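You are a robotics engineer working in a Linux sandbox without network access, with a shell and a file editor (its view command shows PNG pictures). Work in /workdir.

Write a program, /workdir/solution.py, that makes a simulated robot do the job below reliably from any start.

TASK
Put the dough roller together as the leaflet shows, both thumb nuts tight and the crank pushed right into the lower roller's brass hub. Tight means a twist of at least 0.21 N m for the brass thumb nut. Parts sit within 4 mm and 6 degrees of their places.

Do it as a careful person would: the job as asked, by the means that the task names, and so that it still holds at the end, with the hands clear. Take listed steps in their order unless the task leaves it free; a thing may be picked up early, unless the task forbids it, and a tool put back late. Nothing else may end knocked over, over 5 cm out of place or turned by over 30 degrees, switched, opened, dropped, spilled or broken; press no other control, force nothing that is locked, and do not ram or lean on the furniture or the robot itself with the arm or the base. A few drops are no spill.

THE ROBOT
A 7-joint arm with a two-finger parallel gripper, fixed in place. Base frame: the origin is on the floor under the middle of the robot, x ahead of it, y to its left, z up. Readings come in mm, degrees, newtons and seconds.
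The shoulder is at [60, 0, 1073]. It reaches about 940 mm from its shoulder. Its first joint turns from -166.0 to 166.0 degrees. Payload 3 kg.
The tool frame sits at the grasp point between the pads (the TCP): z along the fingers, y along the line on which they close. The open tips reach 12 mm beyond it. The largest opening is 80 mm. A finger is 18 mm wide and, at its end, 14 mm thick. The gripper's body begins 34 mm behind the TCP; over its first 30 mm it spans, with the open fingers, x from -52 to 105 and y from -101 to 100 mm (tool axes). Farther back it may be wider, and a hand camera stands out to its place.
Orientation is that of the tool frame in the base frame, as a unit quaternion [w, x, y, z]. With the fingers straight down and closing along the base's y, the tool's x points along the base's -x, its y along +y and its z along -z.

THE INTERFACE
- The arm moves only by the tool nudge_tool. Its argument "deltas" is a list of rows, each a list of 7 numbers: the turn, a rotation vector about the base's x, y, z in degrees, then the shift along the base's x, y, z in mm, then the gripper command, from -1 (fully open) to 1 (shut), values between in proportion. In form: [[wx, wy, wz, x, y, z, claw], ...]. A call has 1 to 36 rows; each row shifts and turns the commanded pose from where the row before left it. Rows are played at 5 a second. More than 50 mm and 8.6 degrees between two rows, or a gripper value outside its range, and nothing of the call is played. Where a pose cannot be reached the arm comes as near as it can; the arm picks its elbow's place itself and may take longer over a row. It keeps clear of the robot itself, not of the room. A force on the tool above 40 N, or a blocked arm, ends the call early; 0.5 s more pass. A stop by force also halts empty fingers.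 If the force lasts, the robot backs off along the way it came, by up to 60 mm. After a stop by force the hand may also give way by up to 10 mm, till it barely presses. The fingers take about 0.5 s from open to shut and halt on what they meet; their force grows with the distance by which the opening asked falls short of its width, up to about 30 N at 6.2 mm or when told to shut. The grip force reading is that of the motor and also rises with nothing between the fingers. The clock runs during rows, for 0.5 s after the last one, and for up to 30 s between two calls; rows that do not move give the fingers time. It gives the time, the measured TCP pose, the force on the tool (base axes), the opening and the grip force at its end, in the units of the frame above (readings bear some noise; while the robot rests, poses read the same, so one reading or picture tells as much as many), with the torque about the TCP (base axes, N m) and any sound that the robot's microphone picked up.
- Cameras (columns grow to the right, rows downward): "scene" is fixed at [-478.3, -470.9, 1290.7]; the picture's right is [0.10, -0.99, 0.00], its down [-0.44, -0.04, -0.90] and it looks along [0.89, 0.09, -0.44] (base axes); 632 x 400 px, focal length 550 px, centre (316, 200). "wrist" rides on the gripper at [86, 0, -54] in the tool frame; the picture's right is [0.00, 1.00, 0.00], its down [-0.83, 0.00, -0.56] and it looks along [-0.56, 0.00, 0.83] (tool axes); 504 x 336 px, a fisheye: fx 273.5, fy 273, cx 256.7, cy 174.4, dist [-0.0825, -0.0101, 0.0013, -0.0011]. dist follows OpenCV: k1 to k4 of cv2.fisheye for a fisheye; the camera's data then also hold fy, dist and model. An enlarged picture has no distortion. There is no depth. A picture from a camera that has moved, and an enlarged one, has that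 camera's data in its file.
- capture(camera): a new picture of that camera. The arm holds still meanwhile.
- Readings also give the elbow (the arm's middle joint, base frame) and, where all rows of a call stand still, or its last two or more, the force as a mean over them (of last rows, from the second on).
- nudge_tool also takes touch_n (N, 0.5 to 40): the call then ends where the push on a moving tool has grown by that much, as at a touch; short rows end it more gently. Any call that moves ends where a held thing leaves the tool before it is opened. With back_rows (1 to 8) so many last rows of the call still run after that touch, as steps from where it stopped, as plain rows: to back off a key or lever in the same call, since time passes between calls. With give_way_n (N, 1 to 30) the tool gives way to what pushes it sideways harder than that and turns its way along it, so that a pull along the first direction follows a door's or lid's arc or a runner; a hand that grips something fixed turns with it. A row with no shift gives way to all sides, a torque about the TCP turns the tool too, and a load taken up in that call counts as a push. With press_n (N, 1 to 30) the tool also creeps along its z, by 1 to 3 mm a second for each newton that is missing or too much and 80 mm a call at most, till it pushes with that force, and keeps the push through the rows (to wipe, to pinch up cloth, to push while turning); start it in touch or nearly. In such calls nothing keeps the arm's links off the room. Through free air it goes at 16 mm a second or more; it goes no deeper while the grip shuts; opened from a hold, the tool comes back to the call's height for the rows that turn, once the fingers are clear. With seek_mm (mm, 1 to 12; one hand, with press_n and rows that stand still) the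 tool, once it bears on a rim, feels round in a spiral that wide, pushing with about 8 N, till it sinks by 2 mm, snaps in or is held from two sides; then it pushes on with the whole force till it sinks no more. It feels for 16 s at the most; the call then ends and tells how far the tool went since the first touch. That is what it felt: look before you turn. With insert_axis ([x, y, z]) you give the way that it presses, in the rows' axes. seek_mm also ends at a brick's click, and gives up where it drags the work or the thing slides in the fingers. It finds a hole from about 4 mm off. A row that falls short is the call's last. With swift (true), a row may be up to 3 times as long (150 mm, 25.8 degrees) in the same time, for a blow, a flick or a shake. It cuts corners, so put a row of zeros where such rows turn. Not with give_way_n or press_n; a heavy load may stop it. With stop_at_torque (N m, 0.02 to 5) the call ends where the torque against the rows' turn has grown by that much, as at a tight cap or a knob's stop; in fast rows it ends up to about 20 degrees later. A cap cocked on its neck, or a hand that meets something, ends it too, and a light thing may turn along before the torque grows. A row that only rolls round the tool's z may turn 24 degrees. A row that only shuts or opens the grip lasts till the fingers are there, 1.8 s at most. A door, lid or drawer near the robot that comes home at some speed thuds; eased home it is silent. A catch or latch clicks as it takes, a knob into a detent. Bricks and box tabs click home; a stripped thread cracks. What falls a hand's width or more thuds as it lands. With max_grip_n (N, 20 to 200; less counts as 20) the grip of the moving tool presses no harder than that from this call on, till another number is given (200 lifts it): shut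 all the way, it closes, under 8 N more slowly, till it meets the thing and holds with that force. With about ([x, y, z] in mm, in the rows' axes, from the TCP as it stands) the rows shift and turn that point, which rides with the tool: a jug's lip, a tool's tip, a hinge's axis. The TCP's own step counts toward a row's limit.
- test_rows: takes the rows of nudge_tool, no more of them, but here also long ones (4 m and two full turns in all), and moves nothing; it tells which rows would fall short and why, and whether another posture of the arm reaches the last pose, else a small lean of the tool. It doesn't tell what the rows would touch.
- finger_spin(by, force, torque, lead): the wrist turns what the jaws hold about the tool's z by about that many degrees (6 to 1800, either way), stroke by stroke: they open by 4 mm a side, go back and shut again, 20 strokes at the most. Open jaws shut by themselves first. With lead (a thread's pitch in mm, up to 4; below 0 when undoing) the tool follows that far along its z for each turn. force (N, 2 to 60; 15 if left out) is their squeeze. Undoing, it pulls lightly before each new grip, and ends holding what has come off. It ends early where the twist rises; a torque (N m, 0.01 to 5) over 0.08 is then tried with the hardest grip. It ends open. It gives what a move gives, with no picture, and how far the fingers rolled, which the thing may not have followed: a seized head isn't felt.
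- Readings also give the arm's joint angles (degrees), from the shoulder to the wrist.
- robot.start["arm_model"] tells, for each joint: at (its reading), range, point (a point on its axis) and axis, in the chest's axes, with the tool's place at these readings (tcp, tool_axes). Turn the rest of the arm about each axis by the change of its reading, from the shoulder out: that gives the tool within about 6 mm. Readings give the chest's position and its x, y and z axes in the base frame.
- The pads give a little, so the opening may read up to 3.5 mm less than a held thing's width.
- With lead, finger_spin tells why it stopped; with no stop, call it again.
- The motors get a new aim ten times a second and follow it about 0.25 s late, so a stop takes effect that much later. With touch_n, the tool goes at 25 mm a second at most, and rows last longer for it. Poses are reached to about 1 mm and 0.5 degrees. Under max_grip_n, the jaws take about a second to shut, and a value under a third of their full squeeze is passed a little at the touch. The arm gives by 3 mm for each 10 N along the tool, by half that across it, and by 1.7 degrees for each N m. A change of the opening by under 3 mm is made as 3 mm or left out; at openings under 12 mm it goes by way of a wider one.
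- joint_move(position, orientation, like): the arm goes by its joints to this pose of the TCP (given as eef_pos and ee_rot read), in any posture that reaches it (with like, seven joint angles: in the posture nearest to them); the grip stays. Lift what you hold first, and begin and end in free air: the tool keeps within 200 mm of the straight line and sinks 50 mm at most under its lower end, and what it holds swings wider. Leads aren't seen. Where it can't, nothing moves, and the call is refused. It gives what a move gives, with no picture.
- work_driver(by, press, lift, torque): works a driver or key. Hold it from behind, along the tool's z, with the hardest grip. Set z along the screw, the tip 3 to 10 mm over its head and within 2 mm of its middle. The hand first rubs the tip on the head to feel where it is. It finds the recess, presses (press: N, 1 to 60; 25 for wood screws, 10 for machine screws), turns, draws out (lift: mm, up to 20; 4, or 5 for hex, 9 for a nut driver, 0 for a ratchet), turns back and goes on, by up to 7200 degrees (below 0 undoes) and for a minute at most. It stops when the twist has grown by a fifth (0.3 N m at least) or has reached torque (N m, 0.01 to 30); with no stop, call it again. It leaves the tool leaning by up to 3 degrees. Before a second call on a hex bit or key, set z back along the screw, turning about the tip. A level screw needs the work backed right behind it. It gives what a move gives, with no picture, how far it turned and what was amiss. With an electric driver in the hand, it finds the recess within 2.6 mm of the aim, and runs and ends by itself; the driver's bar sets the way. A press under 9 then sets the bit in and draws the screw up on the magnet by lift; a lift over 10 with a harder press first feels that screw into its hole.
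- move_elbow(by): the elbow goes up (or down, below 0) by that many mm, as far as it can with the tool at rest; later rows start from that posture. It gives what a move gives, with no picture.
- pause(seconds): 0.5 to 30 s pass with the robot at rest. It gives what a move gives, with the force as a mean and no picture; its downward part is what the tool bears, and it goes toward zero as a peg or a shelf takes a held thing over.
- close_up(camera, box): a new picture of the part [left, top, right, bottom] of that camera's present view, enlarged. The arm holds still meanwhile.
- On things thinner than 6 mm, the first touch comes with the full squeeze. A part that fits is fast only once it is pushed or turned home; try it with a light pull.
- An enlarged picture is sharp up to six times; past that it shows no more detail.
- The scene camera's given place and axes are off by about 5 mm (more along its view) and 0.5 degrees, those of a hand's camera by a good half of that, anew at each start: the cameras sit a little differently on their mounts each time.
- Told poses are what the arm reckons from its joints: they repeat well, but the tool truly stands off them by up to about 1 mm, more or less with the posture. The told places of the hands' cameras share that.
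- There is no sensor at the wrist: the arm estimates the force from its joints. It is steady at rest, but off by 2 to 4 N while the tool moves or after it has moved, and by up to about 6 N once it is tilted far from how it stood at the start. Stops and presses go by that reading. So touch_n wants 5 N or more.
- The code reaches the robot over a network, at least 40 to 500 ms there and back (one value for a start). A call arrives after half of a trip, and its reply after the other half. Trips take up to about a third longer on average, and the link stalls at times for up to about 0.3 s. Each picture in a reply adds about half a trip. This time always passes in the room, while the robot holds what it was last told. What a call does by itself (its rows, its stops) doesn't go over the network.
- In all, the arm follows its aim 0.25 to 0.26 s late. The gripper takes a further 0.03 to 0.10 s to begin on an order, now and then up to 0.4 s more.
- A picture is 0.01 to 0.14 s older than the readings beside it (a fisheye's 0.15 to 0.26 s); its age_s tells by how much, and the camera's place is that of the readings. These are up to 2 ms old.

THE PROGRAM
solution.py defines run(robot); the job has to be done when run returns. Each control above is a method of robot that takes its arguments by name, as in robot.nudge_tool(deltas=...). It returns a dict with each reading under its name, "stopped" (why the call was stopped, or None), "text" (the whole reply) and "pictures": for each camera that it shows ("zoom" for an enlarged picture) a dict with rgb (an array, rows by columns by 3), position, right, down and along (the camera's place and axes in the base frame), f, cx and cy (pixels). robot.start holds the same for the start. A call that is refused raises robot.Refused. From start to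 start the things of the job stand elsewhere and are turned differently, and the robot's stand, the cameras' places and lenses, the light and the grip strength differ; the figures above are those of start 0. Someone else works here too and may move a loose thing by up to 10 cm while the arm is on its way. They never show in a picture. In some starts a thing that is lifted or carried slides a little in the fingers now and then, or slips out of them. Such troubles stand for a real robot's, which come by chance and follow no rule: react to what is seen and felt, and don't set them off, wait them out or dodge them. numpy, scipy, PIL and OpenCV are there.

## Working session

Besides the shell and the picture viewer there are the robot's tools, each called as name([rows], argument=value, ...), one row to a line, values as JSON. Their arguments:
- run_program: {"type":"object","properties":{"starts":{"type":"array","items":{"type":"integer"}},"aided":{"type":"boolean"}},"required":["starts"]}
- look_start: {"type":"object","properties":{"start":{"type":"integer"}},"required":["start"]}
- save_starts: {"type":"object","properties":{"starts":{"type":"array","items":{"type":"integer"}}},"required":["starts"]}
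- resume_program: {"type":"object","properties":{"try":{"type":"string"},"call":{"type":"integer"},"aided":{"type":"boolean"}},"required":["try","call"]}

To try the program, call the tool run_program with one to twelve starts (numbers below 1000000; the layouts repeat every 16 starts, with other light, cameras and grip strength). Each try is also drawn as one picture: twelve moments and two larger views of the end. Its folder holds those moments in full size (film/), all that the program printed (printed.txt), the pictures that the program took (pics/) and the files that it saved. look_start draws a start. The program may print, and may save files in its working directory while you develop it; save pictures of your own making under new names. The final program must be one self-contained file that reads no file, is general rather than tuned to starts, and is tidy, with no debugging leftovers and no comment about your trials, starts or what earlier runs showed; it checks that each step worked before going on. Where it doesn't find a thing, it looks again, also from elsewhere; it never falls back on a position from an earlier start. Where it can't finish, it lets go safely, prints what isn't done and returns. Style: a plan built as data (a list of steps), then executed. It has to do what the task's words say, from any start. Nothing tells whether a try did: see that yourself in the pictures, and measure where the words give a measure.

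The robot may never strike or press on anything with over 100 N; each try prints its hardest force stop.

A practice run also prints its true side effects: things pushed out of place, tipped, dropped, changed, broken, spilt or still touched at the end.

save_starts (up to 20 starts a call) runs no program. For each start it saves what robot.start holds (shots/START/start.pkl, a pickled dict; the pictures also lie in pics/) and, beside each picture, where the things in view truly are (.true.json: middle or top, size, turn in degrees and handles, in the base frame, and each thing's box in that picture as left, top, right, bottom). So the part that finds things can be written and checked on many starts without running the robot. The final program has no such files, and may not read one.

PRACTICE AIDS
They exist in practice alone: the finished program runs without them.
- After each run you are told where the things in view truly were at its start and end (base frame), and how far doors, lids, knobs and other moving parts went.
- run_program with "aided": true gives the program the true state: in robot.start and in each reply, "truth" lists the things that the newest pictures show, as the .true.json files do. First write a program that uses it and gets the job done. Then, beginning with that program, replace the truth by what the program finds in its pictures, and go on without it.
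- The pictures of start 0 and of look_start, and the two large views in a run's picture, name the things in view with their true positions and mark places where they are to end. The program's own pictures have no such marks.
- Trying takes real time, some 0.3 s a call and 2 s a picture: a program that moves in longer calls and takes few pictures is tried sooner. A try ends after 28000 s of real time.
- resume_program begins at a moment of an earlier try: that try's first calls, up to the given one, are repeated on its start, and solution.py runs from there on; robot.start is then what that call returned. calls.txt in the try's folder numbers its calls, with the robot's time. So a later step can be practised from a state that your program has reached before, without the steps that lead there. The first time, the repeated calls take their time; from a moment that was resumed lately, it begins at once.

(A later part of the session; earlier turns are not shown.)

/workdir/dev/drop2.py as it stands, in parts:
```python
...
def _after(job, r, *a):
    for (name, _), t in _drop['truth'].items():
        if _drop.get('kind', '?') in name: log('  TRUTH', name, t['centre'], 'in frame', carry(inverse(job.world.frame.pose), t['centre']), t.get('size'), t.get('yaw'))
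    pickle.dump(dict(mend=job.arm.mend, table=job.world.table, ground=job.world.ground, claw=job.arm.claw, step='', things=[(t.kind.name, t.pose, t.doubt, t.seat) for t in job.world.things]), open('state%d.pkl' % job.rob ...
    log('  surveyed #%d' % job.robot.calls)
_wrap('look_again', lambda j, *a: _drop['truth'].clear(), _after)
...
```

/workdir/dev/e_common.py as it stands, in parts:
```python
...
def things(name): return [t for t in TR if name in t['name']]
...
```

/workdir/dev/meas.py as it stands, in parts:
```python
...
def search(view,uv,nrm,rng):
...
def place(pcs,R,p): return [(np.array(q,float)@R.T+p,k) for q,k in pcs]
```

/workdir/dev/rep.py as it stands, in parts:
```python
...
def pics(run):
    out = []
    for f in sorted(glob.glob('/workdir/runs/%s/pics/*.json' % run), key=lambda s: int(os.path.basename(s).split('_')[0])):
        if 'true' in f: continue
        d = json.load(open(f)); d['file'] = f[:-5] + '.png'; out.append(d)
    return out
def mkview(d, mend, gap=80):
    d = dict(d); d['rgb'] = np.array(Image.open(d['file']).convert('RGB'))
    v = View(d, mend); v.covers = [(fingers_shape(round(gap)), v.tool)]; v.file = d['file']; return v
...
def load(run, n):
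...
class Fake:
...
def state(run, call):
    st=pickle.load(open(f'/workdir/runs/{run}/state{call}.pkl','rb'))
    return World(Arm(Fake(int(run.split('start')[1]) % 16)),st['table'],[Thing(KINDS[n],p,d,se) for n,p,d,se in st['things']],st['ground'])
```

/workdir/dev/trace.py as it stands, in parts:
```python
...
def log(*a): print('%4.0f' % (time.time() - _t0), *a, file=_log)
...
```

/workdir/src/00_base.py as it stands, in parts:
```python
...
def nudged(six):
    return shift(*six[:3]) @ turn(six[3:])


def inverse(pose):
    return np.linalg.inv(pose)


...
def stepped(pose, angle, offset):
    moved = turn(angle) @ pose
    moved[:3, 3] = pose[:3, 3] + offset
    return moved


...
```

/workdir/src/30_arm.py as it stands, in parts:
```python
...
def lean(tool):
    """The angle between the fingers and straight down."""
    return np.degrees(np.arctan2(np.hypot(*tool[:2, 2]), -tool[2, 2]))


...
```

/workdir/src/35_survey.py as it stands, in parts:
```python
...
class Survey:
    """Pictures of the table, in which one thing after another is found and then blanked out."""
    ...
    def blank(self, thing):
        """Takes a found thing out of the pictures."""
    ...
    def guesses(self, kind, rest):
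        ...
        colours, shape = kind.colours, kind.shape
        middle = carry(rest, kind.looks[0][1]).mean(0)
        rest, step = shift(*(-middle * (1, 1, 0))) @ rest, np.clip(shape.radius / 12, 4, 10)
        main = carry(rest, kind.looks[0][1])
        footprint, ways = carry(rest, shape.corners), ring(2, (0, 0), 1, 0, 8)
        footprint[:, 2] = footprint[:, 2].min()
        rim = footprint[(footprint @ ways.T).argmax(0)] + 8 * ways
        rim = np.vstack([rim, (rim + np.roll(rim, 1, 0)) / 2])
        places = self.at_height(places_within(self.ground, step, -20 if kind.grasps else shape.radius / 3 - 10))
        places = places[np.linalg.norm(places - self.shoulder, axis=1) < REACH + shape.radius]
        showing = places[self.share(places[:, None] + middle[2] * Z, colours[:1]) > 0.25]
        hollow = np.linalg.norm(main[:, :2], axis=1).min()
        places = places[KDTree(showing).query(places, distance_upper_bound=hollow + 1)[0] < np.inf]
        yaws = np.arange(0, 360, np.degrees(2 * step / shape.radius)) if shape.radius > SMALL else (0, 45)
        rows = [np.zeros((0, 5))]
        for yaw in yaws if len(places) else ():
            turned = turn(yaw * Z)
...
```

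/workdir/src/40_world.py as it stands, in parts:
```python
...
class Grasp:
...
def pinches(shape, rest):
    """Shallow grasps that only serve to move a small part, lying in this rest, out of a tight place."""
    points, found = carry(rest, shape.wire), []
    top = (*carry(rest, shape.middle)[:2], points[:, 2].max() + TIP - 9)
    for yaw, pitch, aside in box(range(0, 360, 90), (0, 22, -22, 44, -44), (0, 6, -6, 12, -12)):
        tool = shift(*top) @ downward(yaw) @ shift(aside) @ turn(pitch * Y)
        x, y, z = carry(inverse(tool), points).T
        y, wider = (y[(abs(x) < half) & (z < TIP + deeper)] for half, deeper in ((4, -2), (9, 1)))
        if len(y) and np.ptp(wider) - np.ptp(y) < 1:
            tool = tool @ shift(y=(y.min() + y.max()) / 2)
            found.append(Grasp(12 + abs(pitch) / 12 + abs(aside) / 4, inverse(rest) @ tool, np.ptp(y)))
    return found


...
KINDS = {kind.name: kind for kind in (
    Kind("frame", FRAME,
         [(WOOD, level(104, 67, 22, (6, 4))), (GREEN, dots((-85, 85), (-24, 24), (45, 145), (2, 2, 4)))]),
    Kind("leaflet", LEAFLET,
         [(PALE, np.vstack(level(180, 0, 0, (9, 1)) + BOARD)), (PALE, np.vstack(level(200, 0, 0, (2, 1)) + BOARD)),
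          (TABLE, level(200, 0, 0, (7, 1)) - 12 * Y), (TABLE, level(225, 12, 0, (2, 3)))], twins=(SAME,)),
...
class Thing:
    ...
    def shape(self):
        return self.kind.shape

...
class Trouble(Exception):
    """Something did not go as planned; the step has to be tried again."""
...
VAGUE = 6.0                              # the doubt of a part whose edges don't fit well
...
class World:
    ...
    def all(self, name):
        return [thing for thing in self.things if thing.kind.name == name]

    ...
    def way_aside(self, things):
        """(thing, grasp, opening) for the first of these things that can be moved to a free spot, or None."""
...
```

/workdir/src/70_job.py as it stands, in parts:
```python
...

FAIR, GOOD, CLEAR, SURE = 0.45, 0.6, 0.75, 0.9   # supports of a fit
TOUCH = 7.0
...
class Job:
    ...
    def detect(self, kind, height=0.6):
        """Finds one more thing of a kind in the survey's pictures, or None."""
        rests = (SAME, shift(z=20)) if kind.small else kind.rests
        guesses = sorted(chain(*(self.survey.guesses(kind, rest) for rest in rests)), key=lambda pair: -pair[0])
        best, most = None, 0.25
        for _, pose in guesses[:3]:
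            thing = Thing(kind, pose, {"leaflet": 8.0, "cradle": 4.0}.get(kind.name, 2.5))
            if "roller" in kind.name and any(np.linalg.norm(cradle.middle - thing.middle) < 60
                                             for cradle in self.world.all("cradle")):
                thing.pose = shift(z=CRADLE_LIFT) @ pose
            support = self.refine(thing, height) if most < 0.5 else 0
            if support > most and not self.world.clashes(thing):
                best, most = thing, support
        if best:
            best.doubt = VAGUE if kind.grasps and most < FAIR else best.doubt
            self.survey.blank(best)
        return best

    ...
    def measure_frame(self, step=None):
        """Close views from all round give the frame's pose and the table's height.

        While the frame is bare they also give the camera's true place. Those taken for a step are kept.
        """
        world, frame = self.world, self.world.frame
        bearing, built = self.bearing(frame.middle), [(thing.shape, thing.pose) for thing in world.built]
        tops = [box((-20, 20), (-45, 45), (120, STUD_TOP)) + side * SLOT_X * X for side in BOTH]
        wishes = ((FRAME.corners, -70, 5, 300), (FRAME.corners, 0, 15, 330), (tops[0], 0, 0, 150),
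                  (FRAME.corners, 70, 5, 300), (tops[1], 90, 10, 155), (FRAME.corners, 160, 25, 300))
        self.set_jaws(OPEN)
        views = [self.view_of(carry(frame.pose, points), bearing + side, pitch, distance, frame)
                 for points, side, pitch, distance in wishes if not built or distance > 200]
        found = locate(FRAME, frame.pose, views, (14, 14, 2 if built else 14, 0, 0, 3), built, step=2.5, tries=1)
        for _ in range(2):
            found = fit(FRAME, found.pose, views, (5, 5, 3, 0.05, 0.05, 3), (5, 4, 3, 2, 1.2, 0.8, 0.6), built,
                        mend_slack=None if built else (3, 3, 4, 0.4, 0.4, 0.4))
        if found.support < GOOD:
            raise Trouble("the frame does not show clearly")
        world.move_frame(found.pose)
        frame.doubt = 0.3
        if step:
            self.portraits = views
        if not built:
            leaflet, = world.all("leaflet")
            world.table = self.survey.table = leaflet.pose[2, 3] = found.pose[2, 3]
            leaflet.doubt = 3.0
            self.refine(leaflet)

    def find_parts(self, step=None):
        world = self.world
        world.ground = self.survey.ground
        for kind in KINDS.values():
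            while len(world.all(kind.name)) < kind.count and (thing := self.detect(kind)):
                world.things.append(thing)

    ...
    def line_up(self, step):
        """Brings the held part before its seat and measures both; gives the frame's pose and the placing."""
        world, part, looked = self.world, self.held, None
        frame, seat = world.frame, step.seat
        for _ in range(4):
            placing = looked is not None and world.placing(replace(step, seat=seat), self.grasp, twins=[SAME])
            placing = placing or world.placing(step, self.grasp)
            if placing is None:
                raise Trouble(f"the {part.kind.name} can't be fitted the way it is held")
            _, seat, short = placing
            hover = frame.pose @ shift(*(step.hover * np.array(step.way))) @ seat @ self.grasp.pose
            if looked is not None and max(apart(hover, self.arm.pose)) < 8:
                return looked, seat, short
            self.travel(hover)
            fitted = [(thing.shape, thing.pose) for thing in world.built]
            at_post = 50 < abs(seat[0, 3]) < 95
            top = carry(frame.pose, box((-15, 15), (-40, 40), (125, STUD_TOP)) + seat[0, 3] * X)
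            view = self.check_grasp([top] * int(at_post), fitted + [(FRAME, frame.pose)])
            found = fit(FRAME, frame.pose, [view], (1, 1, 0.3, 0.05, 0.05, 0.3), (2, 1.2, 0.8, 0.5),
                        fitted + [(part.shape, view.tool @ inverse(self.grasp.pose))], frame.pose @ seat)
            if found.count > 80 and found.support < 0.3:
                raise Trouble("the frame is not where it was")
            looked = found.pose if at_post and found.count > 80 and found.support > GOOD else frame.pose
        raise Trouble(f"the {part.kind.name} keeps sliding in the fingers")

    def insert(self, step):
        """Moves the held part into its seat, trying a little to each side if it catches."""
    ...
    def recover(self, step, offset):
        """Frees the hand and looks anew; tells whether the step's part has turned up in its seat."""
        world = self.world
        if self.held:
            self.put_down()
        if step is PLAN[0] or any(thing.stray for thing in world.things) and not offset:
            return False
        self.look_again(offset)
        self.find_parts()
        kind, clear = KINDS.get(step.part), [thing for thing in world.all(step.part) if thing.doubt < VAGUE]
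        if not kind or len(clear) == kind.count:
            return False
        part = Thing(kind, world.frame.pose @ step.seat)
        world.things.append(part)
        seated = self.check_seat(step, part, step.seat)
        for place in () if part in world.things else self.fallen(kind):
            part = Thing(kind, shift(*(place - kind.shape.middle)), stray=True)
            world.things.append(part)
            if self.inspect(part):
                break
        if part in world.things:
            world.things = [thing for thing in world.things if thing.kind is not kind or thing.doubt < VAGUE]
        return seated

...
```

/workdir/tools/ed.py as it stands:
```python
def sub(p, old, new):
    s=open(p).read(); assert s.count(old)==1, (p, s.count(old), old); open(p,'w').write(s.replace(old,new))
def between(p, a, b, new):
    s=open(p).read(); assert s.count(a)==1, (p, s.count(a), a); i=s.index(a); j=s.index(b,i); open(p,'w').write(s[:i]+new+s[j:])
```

```bash
cd /workdir && grep -n "REACH" src/*.py; python /tmp/stuck.py; echo; grep -h "refine \(bearing\|pressure\|thumb\)" runs/043_*/log.txt | awk '{print $3,$4,$7}' | sort | uniq -c | sort -k4 | tail -5; grep -h "detect .* 6.0)" runs/043_*/log.txt | wc -l; cat dev/fall.py
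```

```text
src/30_arm.py:5:ARM_RADIUS, REACH = 52.0, 980.0
src/35_survey.py:110:        places = places[np.linalg.norm(places - self.shoulder, axis=1) < REACH + shape.radius]
045_start23 in leaflet [-17.9 -36.6  12.3] in frame [ 52.9 208.5  12.1] up [-1.  0.  0.] r 661.1671021900344 3.0
0 0 [] best [ 13.   13.   13.  -33.   43.9] best reachable [-6.9 -6.9 16.2 26.2  0.1]
15 1 [15.   0.  46.4] best [ 13.4  13.4  13.4 -20.1  22. ] best reachable [ 5.1  5.1 16.1 26.   0.1]
-15 3 [12.   0.  31.8 13.5  0.  31.8] best [ 13.5  13.5  13.5 -31.8  21.9] best reachable [10.9 10.9 16.2 26.3  0.1]
30 5 [13.5  0.  46.4 13.5  0.  46.4] best [16.1 16.1 16.1 26.   0.1] best reachable [16.1 16.1 16.1 26.   0.1]
-30 5 [12.   0.  31.8 13.5  0.  31.8] best [16.2 16.2 16.2 26.3  0.1] best reachable [16.2 16.2 16.2 26.3  0.1]
045_start13 in leaflet [-174.7  -20.6    6.7] in frame [-111.6 -262.2    7.1] up [-0.  0.  1.] r 885.1495942980758 3.0
0 0 [] best [ 5.2  5.2  5.2 -1.   0.9] best reachable [0]
15 3 [ 5.  55.  24.2 18.7 44.  25. ] best [ 6.3  6.3  6.3 -1.   8.3] best reachable [ 3.2  3.2  3.2 11.4 46.3]
-15 0 [] best [ 3.2  3.2  3.2 -1.  46.3] best reachable [0]
30 0 [] best [ 5.2  5.2  5.2 -1.   0.9] best reachable [0]
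-30 0 [] best [ 3.2  3.2  3.2 -1.  46.3] best reachable [0]

      1 bearing block 0.37
      1 pressure pad 0.44
      1 pressure pad 0.47
      1 bearing block 0.50
      1 bearing block 0.57
5
import sys,time,re; sys.path.insert(0,'/workdir/dev')
from rep import *
def cases(runs):
    for run in runs:
        L=open(f'/workdir/runs/{run}/log.txt').read().split('\n'); P=pics(run)[2:]
        calls=[int(l.split()[0]) for l in open(f'/workdir/runs/{run}/calls.txt') if 'capture' in l or 'close_up' in l]
        truth=[]
        for i,l in enumerate(L):
            if 'look_again' in l: truth=[]
            m=re.search(r'TRUTH (.*?) \[.*in frame \[(.*?)\]',l)
            if m: truth.append((m[1],np.array(m[2].split(),float)))
            m=re.search(r'fallen\? #(\d+) (.*)',l)
            if m:
                a=int(m[1]); e=next((x for x in L[i:] if 'fallen #' in x),None)
                if not e: continue
                b=int(re.search(r'#(\d+)',e)[1])
                st=pickle.load(open(f'/workdir/runs/{run}/state{a}.pkl','rb')); w=state(run,a)
                tolds=pickle.load(open(f'/workdir/runs/{run}/portraits{a}.pkl','rb'))
                old=[mkview(next(d for d in P if np.linalg.norm(np.array(d['position'])-t[:3,3])<0.01),st['mend']) for t in tolds]
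                new=[mkview(d,st['mend']) for d,c in zip(P,calls) if a<c<=b]
                T=[t for n,t in truth if m[2] in n and abs(t[0])<190 and abs(t[1])<140 and t[2]>0 and not any(np.linalg.norm(carry(inverse(w.frame.pose),x.middle)-t)<6 for x in w.built)]
                later=[mkview(d,st['mend']) for d,c in zip(P,calls) if b<c<=b+35]
                yield run,a,KINDS[m[2]],w,old,new,T,later
RUNS=['044_start%d'%s for s in (0,1,2,4,5,6,7,8,11)]
```

```bash
cd /workdir && grep -n "1003\|100[0-9]\.[0-9] *21" runs/045_start14/log.txt | cut -c1-200 | head; sed -n 272,287p src/70_job.py; grep -n "def posture" -A32 src/30_arm.py
```

```text
    def sight(self, thing):
        """Measures a loose thing in a close view; tells whether it lay about where it was thought to."""
        view = self.arm.look(carry(thing.pose, thing.shape.corners), 14)
        found = self.match(thing, [view], (9, 9, 0.6), 1, SURE)
        if found.support < (FAIR if thing.inspected else CLEAR if thing.kind.small else GOOD):
            if thing.inspected or found.support < FAIR and not self.wary:
                thing.stray = False
                raise Trouble(f"the {thing.kind.name} is not where it was")
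            thing.doubt = VAGUE
            return False
        pose = min((found.pose @ spin for spin in thing.kind.spins), key=lambda one: apart(one, thing.pose)[1])
        distance, angle = apart(pose, thing.pose)
        thing.pose, thing.doubt = pose, 1.0
        return distance < 6 and angle < 16

131:    def posture(self, goal):
132-        """The degrees that the joints have to spare at a pose (below zero if it is out of reach),
133-        and the middles of balls that hold the wrist and the forearm."""
134-        angles = self.solve(goal)
135-        pivots, axes, pose = self.links(angles)
136-        spare = min((angles - self.limits[:, 0]).min(), (self.limits[:, 1] - angles).min(), angles[3] - 40,
137-                    100 - abs(angles[4]), max(angles[5], 8))
138-        middles = [pivots[5] + along * (pivots[3] - pivots[5]) + aside * axes[5]
139-                   for along in (0, 0.15, 0.3, 0.5) for aside in (-80, -40, 0, 40, 80)]
140-        return spare if np.less(apart(pose, goal), (2.4, 0.3)).all() else -1.0, np.array(middles)
141-
142-    def centre_elbow(self):
143-        """In free air: takes up the posture with the elbow up at the present pose."""
144-        self.note(self.robot.joint_move(position=self.reply["eef_pos"], orientation=self.reply["ee_rot"],
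145-                                        like=self.solve(self.pose).tolist()))
146-
147-    def look(self, points=None, border=5.0):
148-        """A wrist picture: the whole view, or an enlarged one that holds these points and a border round them."""
149-        if points is None:
150-            picture = self.robot.capture(camera="wrist")["pictures"]["wrist"]
151-        else:
152-            points = np.vstack([points + border * way for way in (X, -X, Y, -Y, Z, -Z)])
153-            pixels = self.lens.project(points, self.pose @ MOUNT @ self.mend)
154-            low = np.clip(pixels.min(0) - 4, 0, self.lens.size - 24)
155-            high = np.clip(pixels.max(0) + 4, low + 24, self.lens.size)
156-            reply = self.robot.close_up(camera="wrist", box=[int(v) for v in (*low, *high)])
157-            picture = reply["pictures"]["zoom"]
158-        view = View(picture, self.mend)
159-        view.covers = [(fingers_shape(round(self.gap)), view.tool)]
160-        return view
161-
162-
163-def aimed(target, yaw, pitch, distance):
```

```bash
cd /workdir && cat > /tmp/e1.py <<'EOF'
from ed import *
W, J, S = 'src/40_world.py', 'src/70_job.py', 'src/35_survey.py'
sub(W, '''    """Shallow grasps that only serve to move a small part, lying in this rest, out of a tight place."""''',
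 '''    """Shallow grasps that only serve to move a small part, lying in this rest, out of a tight place.

    Some of them come askew and leave it to the closing jaws to turn the part.
    """''')
sub(W, '''            found.append(Grasp(12 + abs(pitch) / 12 + abs(aside) / 4, inverse(rest) @ tool, np.ptp(y)))
''', '''            found += [Grasp(12 + abs(pitch) / 12 + abs(aside) / 4 + abs(skew) / 3,
                            inverse(rest) @ stepped(tool, skew * Z, 0), np.ptp(y)) for skew in (0, 18, -18)]
''')
sub(J, '''            best.doubt = VAGUE if kind.grasps and most < FAIR else best.doubt
''', '''            best.doubt = VAGUE if kind.grasps and most < (GOOD if kind.small else FAIR) else best.doubt
''')
sub(J, '''        if found.support < GOOD:
            raise Trouble("the frame does not show clearly")
''', '''        if found.support < (GOOD if step else POOR):
            raise Trouble("the frame does not show clearly")
''')
sub(J, '''FAIR, GOOD, CLEAR, SURE = 0.45, 0.6, 0.75, 0.9   # supports of a fit''',
       '''POOR, FAIR, GOOD, CLEAR, SURE = 0.3, 0.45, 0.6, 0.75, 0.9   # supports of a fit''')
sub(J, '''found.count > 80 and found.support < 0.3:''', '''found.count > 80 and found.support < POOR:''')
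sub(J, '''        if not kind or len(clear) == kind.count:
''', '''        if not kind or len(clear) == kind.count and not self.wary:
''')
sub(S, '''-20 if kind.grasps else shape.radius / 3 - 10))''', '''-20 if kind.grasps else shape.radius / 3 - 10))''')
EOF
PYTHONPATH=tools python /tmp/e1.py; cat > /tmp/stuck2.py <<'EOF'
import sys,re,time; sys.path.insert(0,'/workdir/dev')
from rep import *
for run,name in (('045_start23','bearing block'),('045_start13','pressure pad')):
    L=open(f'/workdir/runs/{run}/log.txt').read().split('\n')
    a=int([re.search(r'#(\d+)',l)[1] for l in L if 'surveyed' in l][-1]); w=state(run,a)
    l=[l for l in L if 'inspected True' in l][-1]; v=np.array(l[l.index('[')+1:-1].split(),float); kind=KINDS[name]
    th=Thing(kind,nudged(v),1.0); w.things.append(th)
    t=time.time(); r=w.way_aside([th]); print(run,len(kind.ways_aside),time.time()-t, r and (r[1].cost,r[1].width,r[2],lean(th.pose@r[1].pose)))
EOF
python /tmp/stuck2.py; grep -n "detect bearing" runs/045_start14/log.txt | cut -c1-150 | tail -12; grep -n "refine bearing" runs/045_start14/log.txt | cut -c1-170 | tail
```

```text
045_start23 1684 0.9645705223083496 (np.float64(18.0), np.float64(31.8), np.float64(47.8), np.float64(0.09899803158032973))
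045_start13 1402 0.8967633247375488 (np.float64(24.666666666666664), np.float64(25.0), np.float64(41.0), np.float64(44.509142656591536))
123: 662   detect bearing block (array([ 95.9, 638.7, 763.9]), 'up', array([-0.,  0.,  1.]), 2.5)
124: 683   detect bearing block (array([369.1, 701. , 763.9]), 'up', array([0., 0., 1.]), 2.5)
125: 702   detect bearing block (array([-80. , 690.7, 763.7]), 'up', array([-0.,  0.,  1.]), 2.5)
127: 709   detect bearing block (array([975.3, 218. , 763.9]), 'up', array([ 0., -0., -1.]), 2.5)
178: 910   detect bearing block (array([480.5, 374.5, 763.9]), 'up', array([ 0., -0.,  1.]), 2.5)
179: 932   detect bearing block (array([370. , 700.9, 763.8]), 'up', array([0., 0., 1.]), 2.5)
180: 951   detect bearing block (array([-80.1, 690.3, 763.8]), 'up', array([-0.,  0.,  1.]), 2.5)
184: 987   detect bearing block (array([223.7, 227.1, 763.9]), 'up', array([ 0., -0., -1.]), 2.5)
238:1232   detect bearing block (array([-80. , 690.5, 763.8]), 'up', array([-0., -0.,  1.]), 2.5)
239:1248   detect bearing block (array([480.3, 375.4, 763.6]), 'up', array([0., 0., 1.]), 2.5)
240:1254   detect bearing block (array([369.9, 700.8, 763.9]), 'up', array([-0., -0.,  1.]), 2.5)
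242:1263   detect bearing block (array([1001.9,  214.1,  763.9]), 'up', array([-0., -0., -1.]), 2.5)
69: 432     refine bearing block o0 sup 0.41 n 1000 d [ 11.5  -8.1  -0.    0.    0.  -67.3] at [993.6 217.1 783.9] -67 up [-0.  0.  1.]
126: 704     refine bearing block o0 sup 0.44 n 1000 d [12.3  1.7 -0.  -0.   0.  44.3] at [978.4 238.9 783.9] 89 up [-0.  0.  1.]
181: 956     refine bearing block o0 sup 0.43 n 1194 d [ 1.7 -1.6  0.1 -0.   0.  25.6] at [227.8 459.6 784. ] 26 up [-0. -0.  1.]
182: 970     refine bearing block o0 sup 0.36 n 1010 d [-11.9   4.6  -0.    0.   -0.   17.8] at [230.2 237.8 783.9] 63 up [ 0. -0.  1.]
183: 977     refine bearing block o0 sup 0.49 n 737 d [  9.5 -10.6   0.    0.   -0.  -71.1] at [235.6 434.6 763.9] -71 up [-0.  0.  1.]
241:1256     refine bearing block o0 sup 0.42 n 1011 d [ -2.4   3.9   0.    0.    0.  -45.5] at [979.7 229.1 783.9] -45 up [-0.  0.  1.]
```

```bash
cd /workdir && cat /tmp/t132.py; grep -n "surveyed\|look_again\|STEP" runs/045_start14/log.txt | cut -c1-120 | sed -n 1,40p; cat dev/drop2.py dev/short2.py
```

```text
import sys,time; sys.path.insert(0,'/workdir/dev')
from rep import *
run='043_start132'
st=pickle.load(open(f'/workdir/runs/{run}/state706.pkl','rb'))
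P=[d for d in pics(run) if 'wrist' in d['file'] and int(os.path.basename(d['file']).split('_')[0])>706]
print([os.path.basename(d['file']).split('_')[0] for d in P])
class R: 
    def __init__(s): s.start=Fake(132%16).start
for k in range(0,len(P),8):
    job=Job(R()); w=job.world=state(run,706); job.arm=w.arm
    views=[mkview(d,st['mend']) for d in P[k:k+8]]
    t=time.time()
    job.survey=Survey(views,w.table,w.arm.shoulder)
    w.things=[t for t in w.things if t.seat is not None or t.kind.name in FIXTURES]
    for th in w.things: job.survey.blank(th)
    job.find_parts()
    for th in w.things:
        if th.seat is None and th.kind.name not in FIXTURES: print(k,th.kind.name,th.middle,round(heading(th.pose[:3,0])),th.pose[2,:3],th.doubt, round(time.time()-t))
1:   0 STEP #0 find the frame and the leaflet t 0.0 J [112   0   2 125   0  55 114]
5:  39 STEP #22 measure the frame t 41.9 J [  60   15   36  115  -19   23 -167]
10:  72 STEP #38 find the parts t 84.7 J [  62  -10    0  142  -20   26 -143]
27: 202 STEP #38 choose the crank's side t 84.7 J [  62  -10    0  142  -20   26 -143]
29: 214 STEP #40 make room for the crank t 118.5 J [ 46   1   3 146   0  33 -59]
30: 224 STEP #40 flour pan onto the base t 118.5 J [ 46   1   3 146   0  33 -59]
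38: 261 STEP #62 look at the frame with the pan t 170.1 J [  36   20   27  120  -13   43 -187]
42: 279 STEP #74 first lower bearing block t 199.4 J [  43  -10   19  142  -14   25 -148]
48: 304   look_again
57: 354   surveyed #120
105: 576   look_again
115: 628   surveyed #211
162: 832   look_again
171: 881   surveyed #304
219:1128   look_again
229:1182   surveyed #401

# ======== forced drops over the frame (development only) ========
import os, random
_start = int(os.getcwd().split('start')[-1]) if 'start' in os.getcwd() else 0
_rng = random.Random(_start)
_parts = [s.text for s in PLAN if s.part]
_drop = dict(steps=set(_parts[(_start + 4 * k) % len(_parts)] for k in range(3)), step=None, truth={})
_play = Arm.play
_wrap('carry_out', lambda j, s: _drop.update(step=s.text, share=_rng.random()))
def _play2(self, rows, **options):
    job = _job[0]
    if job.held and _drop['step'] in _drop['steps'] and not options and rows:
        at = self.aim[:3, 3] + np.cumsum([r[3:6] for r in rows], axis=0)
        local = carry(inverse(job.world.frame.pose), at)
        over = np.flatnonzero((abs(local[:, 0]) < 125) & (abs(local[:, 1]) < 88))
        if len(over) > 2:
            k = over[int(_drop['share'] * len(over))]; _drop['steps'].remove(_drop['step'])
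            rows = [list(r) for r in rows[:k + 6]] + self.still(max(0, k + 7 - len(rows)))
            rows = [list(r) for r in rows]
            for r in rows[k:k + 2]: r[6] = float(1 - 2 * (job.grasp.width + 14) / OPEN)
            log('  FORCED DROP', job.held.kind.name, 'row', k, 'at', at[k], 'in frame', local[k])
            _drop['kind'] = job.held.kind.name
            _play(self, rows); _play(self, self.still(3)); return self.reply['stopped']
    return _play(self, rows, **options)
Arm.play = _play2
_get0 = Spy.__getattr__
def _get(s, name):
    call = _get0(s, name)
    def call2(**kw):
        r = call(**kw)
        for t in r.get('truth') or []: _drop['truth'][t['name'], tuple(np.round(t['centre'], -0))] = t
        return r
    return call2
Spy.__getattr__ = _get
def _after(job, r, *a):
    for (name, _), t in _drop['truth'].items():
        if _drop.get('kind', '?') in name: log('  TRUTH', name, t['centre'], 'in frame', carry(inverse(job.world.frame.pose), t['centre']), t.get('size'), t.get('yaw'))
    pickle.dump(dict(mend=job.arm.mend, table=job.world.table, ground=job.world.ground, claw=job.arm.claw, step='', things=[(t.kind.name, t.pose, t.doubt, t.seat) for t in job.world.things]), open('state%d.pkl' % job.robot.calls, 'wb'))
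    log('  surveyed #%d' % job.robot.calls)
_wrap('look_again', lambda j, *a: _drop['truth'].clear(), _after)
_carry0 = Job.carry_out
def _carry(self, step):
    """Gives up early, so that a failed recovery doesn't hold up the batch."""
    _drop['attempts'] = 0
    return _carry0(self, step)
Job.carry_out = _carry
_recover0 = Job.recover
def _recover(self, step, offset):
    _drop['attempts'] += 1
    if _drop['attempts'] > 4: raise Trouble('given up (test)')
    return _recover0(self, step, offset)
Job.recover = _recover
PLAN[:] = [s for s in PLAN if s.action not in ('tighten', 'run_down')]
```

```bash
cd /workdir && cat > /tmp/t14.py <<'EOF'
import sys,time; sys.path.insert(0,'/workdir/dev')
from rep import *
run='045_start14'
calls=[int(l.split()[0]) for l in open(f'/workdir/runs/{run}/calls.txt') if 'capture' in l or 'close_up' in l]
P=pics(run)[2:]
class R: 
    def __init__(s): s.start=Fake(14).start
for a in map(int,sys.argv[1:]):
    st=pickle.load(open(f'/workdir/runs/{run}/state{a}.pkl','rb'))
    ds=[d for d,c in zip(P,calls) if c<=a and 'wrist' in d['file']][-8:]
    job=Job(R()); w=job.world=state(run,a); job.arm=w.arm
    views=[mkview(d,st['mend']) for d in ds]
    job.survey=Survey(views,w.table,w.arm.shoulder)
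    for th in w.things: job.survey.blank(th)
    ref=job.refine
    def rf(th,h=0.6):
        s=ref(th,h); 
        if th.kind.name=='bearing block': print('   ',round(s,2),th.middle,th.pose[2,:3],flush=True)
        return s
    job.refine=rf
    keep=dict(KINDS)
    job.find_parts()
    print(a,w.arm.shoulder,[(th.middle,th.doubt) for th in w.all('bearing block')])
    print(w.ground[::max(1,len(w.ground)//14)].ravel())
EOF
(python /tmp/t14.py 211 > /tmp/o1 &  python /tmp/t14.py 304 > /tmp/o2; wait); cat /tmp/o1 /tmp/o2
```

```text
    0.69 [ 95.9 638.7 763.9] [-0.  0.  1.]
    0.7 [369.1 701.  763.9] [0. 0. 1.]
    0.71 [-80.  690.7 763.7] [-0.  0.  1.]
    0.5 [975.3 218.  763.9] [ 0. -0. -1.]
211 [  60.1    0.2 1072.8] [(array([ 95.9, 638.7, 763.9]), 2.5), (array([369.1, 701. , 763.9]), 2.5), (array([-80. , 690.7, 763.7]), 2.5), (array([975.3, 218. , 763.9]), 6.0)]
[-239.9  740.2  610.1 -109.8  620.1 -109.8 1060.1  330.2 1060.1  390.2  880.1  550.2  290.1 1000.2   10.1 1000.2 -209.9  780.2]
    0.76 [480.5 374.5 763.9] [ 0. -0.  1.]
    0.7 [370.  700.9 763.8] [0. 0. 1.]
    0.7 [-80.1 690.3 763.8] [-0.  0.  1.]
    0.62 [213.7 471.7 753.2] [-1.  0.  0.]
    0.46 [223.7 227.1 763.9] [ 0. -0. -1.]
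    0.59 [240.3 430.5 756.6] [-0.  1.  0.]
304 [  60.1    0.2 1072.8] [(array([480.5, 374.5, 763.9]), 2.5), (array([370. , 700.9, 763.8]), 2.5), (array([-80.1, 690.3, 763.8]), 2.5), (array([223.7, 227.1, 763.9]), 6.0)]
[-239.9  740.2  610.1 -109.8  620.1 -109.8 1060.1  320.2 1060.1  390.2  900.1  540.2  780.1  650.2  350.1 1000.2   10.1 1000.2  -49.9  940.2]
```

```bash
cd /workdir && cat /tmp/big2.py; grep -n "fallen\|inspect\|TRUTH" runs/045_start34/log.txt | cut -c1-200 | head -30; grep -n "^def locate" -A45 src/20_vision.py
```

```text
import sys; sys.path.insert(0,'/workdir/dev'); sys.path.insert(0,'/tmp')
from fall import *
part=int(sys.argv[1])
for n,(run,a,kind,w,old,new,T,later) in enumerate(cases(RUNS)):
    if n%2!=part or a in (163,240,223,287): continue
    w.things=[t for t in w.things if t.seat is not None or t.kind.name in FIXTURES]
    job=Job(Fake(int(run.split('start')[1])%16)); job.world=w; job.arm=w.arm; job.portraits=old
    it=iter(new); job.travel=lambda g:None; job.arm.look=lambda *x:next(it)
    t=time.time(); places=job.fallen(kind)
    print(run[9:],a,kind.name[:9],'T',*[x.round() for x in T],'|',*[carry(inverse(w.frame.pose),p).round() for p in places],flush=True)
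    if kind.small and not (run[9:],a) in (('2',208),('11',583),('4',424),('11',168)): continue
    for place in places[:1]:
        it2=iter(new); job.view_of=lambda *x:next(it2)
        th=Thing(kind,shift(*(place-kind.shape.middle)),stray=True); w.things.append(th); ok=job.inspect(th)
        rel=inverse(w.frame.pose)@th.pose
        step=next(s for s in PLAN if s.part==kind.name and not any(apart(b.seat,s.seat)[0]<5 for b in w.built))
        c=ok and w.choose(step); c2=ok and not c and w.choose_aside(step)
        print('     ->',ok,carry(rel,kind.shape.middle).round(),'up',rel[:3,2].round(1),'direct',c and (c[1].cost,round(lean(th.pose@c[1].pose))),'aside',c2 and (c2[1].cost,round(lean(th.pose@c2[1].pose))),'%.0fs'%(time.time()-t),flush=True)
        pickle.dump(th.pose,open('/tmp/stray_%s_%d.pkl'%(run[9:],a),'wb'))
83: 485   TRUTH drive roller [335.0, 651.0, 849.0] in frame [-132.5   21.9  108.7] [227.0, 45.0, 45.0] -47.0
105: 531   fallen? #177 drive roller
106: 545   fallen #185 [-107.2   21.9  140. ] [75.6 -0.3 92. ]
107: 545   inspect #185 drive roller [352.9 633.1 880.3]
108: 571     inspect drive roller o21 sup 0.36 n 730 d [  23.7   26.3  -49.    26.9   15.  -120.6] at [376.6 659.4 831.3] -123 up [-0. -0.  1.]
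109: 571   inspected False [ 382.8  669.   836.7   26.9   15.  -120.6]
110: 571   inspect #192 drive roller [466.1 487.9 832.1]
111: 594     inspect drive roller o22 sup 0.27 n 503 d [  15.8   14.8  -52.3  -70.3  -25.3 -123.8] at [481.9 502.7 779.8] -139 up [ 1. -0.  1.]
112: 594   inspected False [ 486.7  507.   769.   -70.3  -25.3 -123.8]
113: 594   inspect #198 drive roller [1038.5  310.7  762.4]
114: 616     inspect drive roller o23 sup 0.17 n 1117 d [ 18.8   5.5  -2.7   3.3   6.1 -78.5] at [1057.2  316.2  771.7] -79 up [-0. -0.  1.]
115: 616   inspected False [1054.8  328.4  773.1    3.3    6.1  -78.5]
124: 670   TRUTH drive roller [335.0, 651.0, 849.0] in frame [-132.5   21.8  108.8] [227.0, 45.0, 45.0] -47.0
144: 772   fallen? #244 drive roller
145: 787   fallen #252 [-109.2   24.8  138.1] [75.3 -0.6 91.8]
146: 787   inspect #252 drive roller [353.6 636.6 878.3]
147: 813     inspect drive roller o28 sup 0.34 n 765 d [  24.4   22.1  -39.    40.8   25.5 -107.4] at [378.  658.7 839.3] -112 up [-1.  0.  1.]
148: 813   inspected False [ 381.6  667.5  847.6   40.8   25.5 -107.4]
149: 813   inspect #259 drive roller [465.7 488.  831.8]
150: 847     inspect drive roller o29 sup 0.31 n 647 d [  24.8   22.5  -33.6  -65.9  -28.7 -115.6] at [490.5 510.4 798.2] -128 up [ 1. -0.  1.]
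151: 847   inspected False [ 494.5  515.7  787.5  -65.9  -28.7 -115.6]
152: 847   inspect #265 drive roller [1043.4  244.7  762.4]
154: 882     inspect drive roller o30 sup 0.14 n 938 d [  20.4  -17.8   14.3  -25.2   -8.  -143.8] at [1063.7  226.9  788.7] -146 up [0. 0. 1.]
155: 882   inspected False [1073.5  233.6  784.4  -25.2   -8.  -143.8]
164: 940   TRUTH drive roller [335.0, 651.0, 849.0] in frame [-132.5   21.9  108.8] [227.0, 45.0, 45.0] -47.0
185:1045   fallen? #310 drive roller
186:1060   fallen #318 [-110.1   26.   136. ] [75.2 -0.5 92.9]
187:1060   inspect #318 drive roller [353.8 638.  876.2]
188:1099     inspect drive roller o35 sup 0.34 n 856 d [  25.3   -7.1  -41.5   44.5   21.8 -123. ] at [379.1 630.9 834.7] -130 up [-1. -0.  1.]
189:1099   inspected False [ 385.2  638.4  842.8   44.5   21.8 -123. ]
175:def locate(shape, pose, views, spans, others=(), pivot=None, step=1.0, tries=3):
176-    """Finds a shape that may be off its pose by the spans, along and about the pivot's axes.
177-
178-    The default pivot is the shape's middle with the base's axes. The likeliest poses of a grid are fitted.
179-    """
180-    pivot = shift(*carry(pose, shape.middle)) if pivot is None else pivot
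181-    spans, rest = np.array(spans, float), inverse(pivot) @ pose
182-    offsets = lattice(spans[:3], step) @ pivot[:3, :3].T
183-    guesses = []
184-    for angles in lattice(spans[3:], np.degrees(2 * step / shape.radius)):
185-        turned = pivot @ turn(angles * Z) @ turn(angles * (X + Y)) @ rest
186-        scores = []
187-        for view in views:
188-            points, tangents = view.edges(shape, turned, others, most=150)
189-            if len(points) > 5:
190-                points = carry(turned, points)
191-                pixels, normals = view.across(points, tangents @ turned[:3, :3].T)
192-                slopes = (view.project(points + np.eye(3)[:, None]) - pixels).transpose(0, 2, 1).reshape(3, -1)
193-                shifted = (offsets @ slopes).reshape(len(offsets), 2, -1) + pixels.T
194-                reach = max(1, round(0.6 * step * view.scale(pivot[:3, 3])))
195-                scores.append(view.edginess(shifted, normals, reach))
196-        if scores:
197-            scores = np.hstack(scores).mean(1)
198-            guesses += [(scores[k], shift(*offsets[k]) @ turned) for k in np.argsort(-scores)[:12]]
199-    starts = []
200-    for _, guess in sorted(guesses, key=lambda one: -one[0]):
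201-        corners = carry(guess, shape.corners)
202-        if len(starts) < tries and all(abs(corners - carry(one, shape.corners)).max() > 2.5 * step for one in starts):
203-            starts.append(guess)
204-    reaches = [reach for reach in (6, 4, 2.5, 1.6, 1.0, 0.7, 0.5, 0.5) if reach < 2 * step]
205-    fits = [fit(shape, start, views, np.minimum(spans / 2, 5), reaches, others, pivot) for start in starts]
206-    return max(fits, key=lambda one: one.support, default=Fit(pose, 0.0, 0))
```

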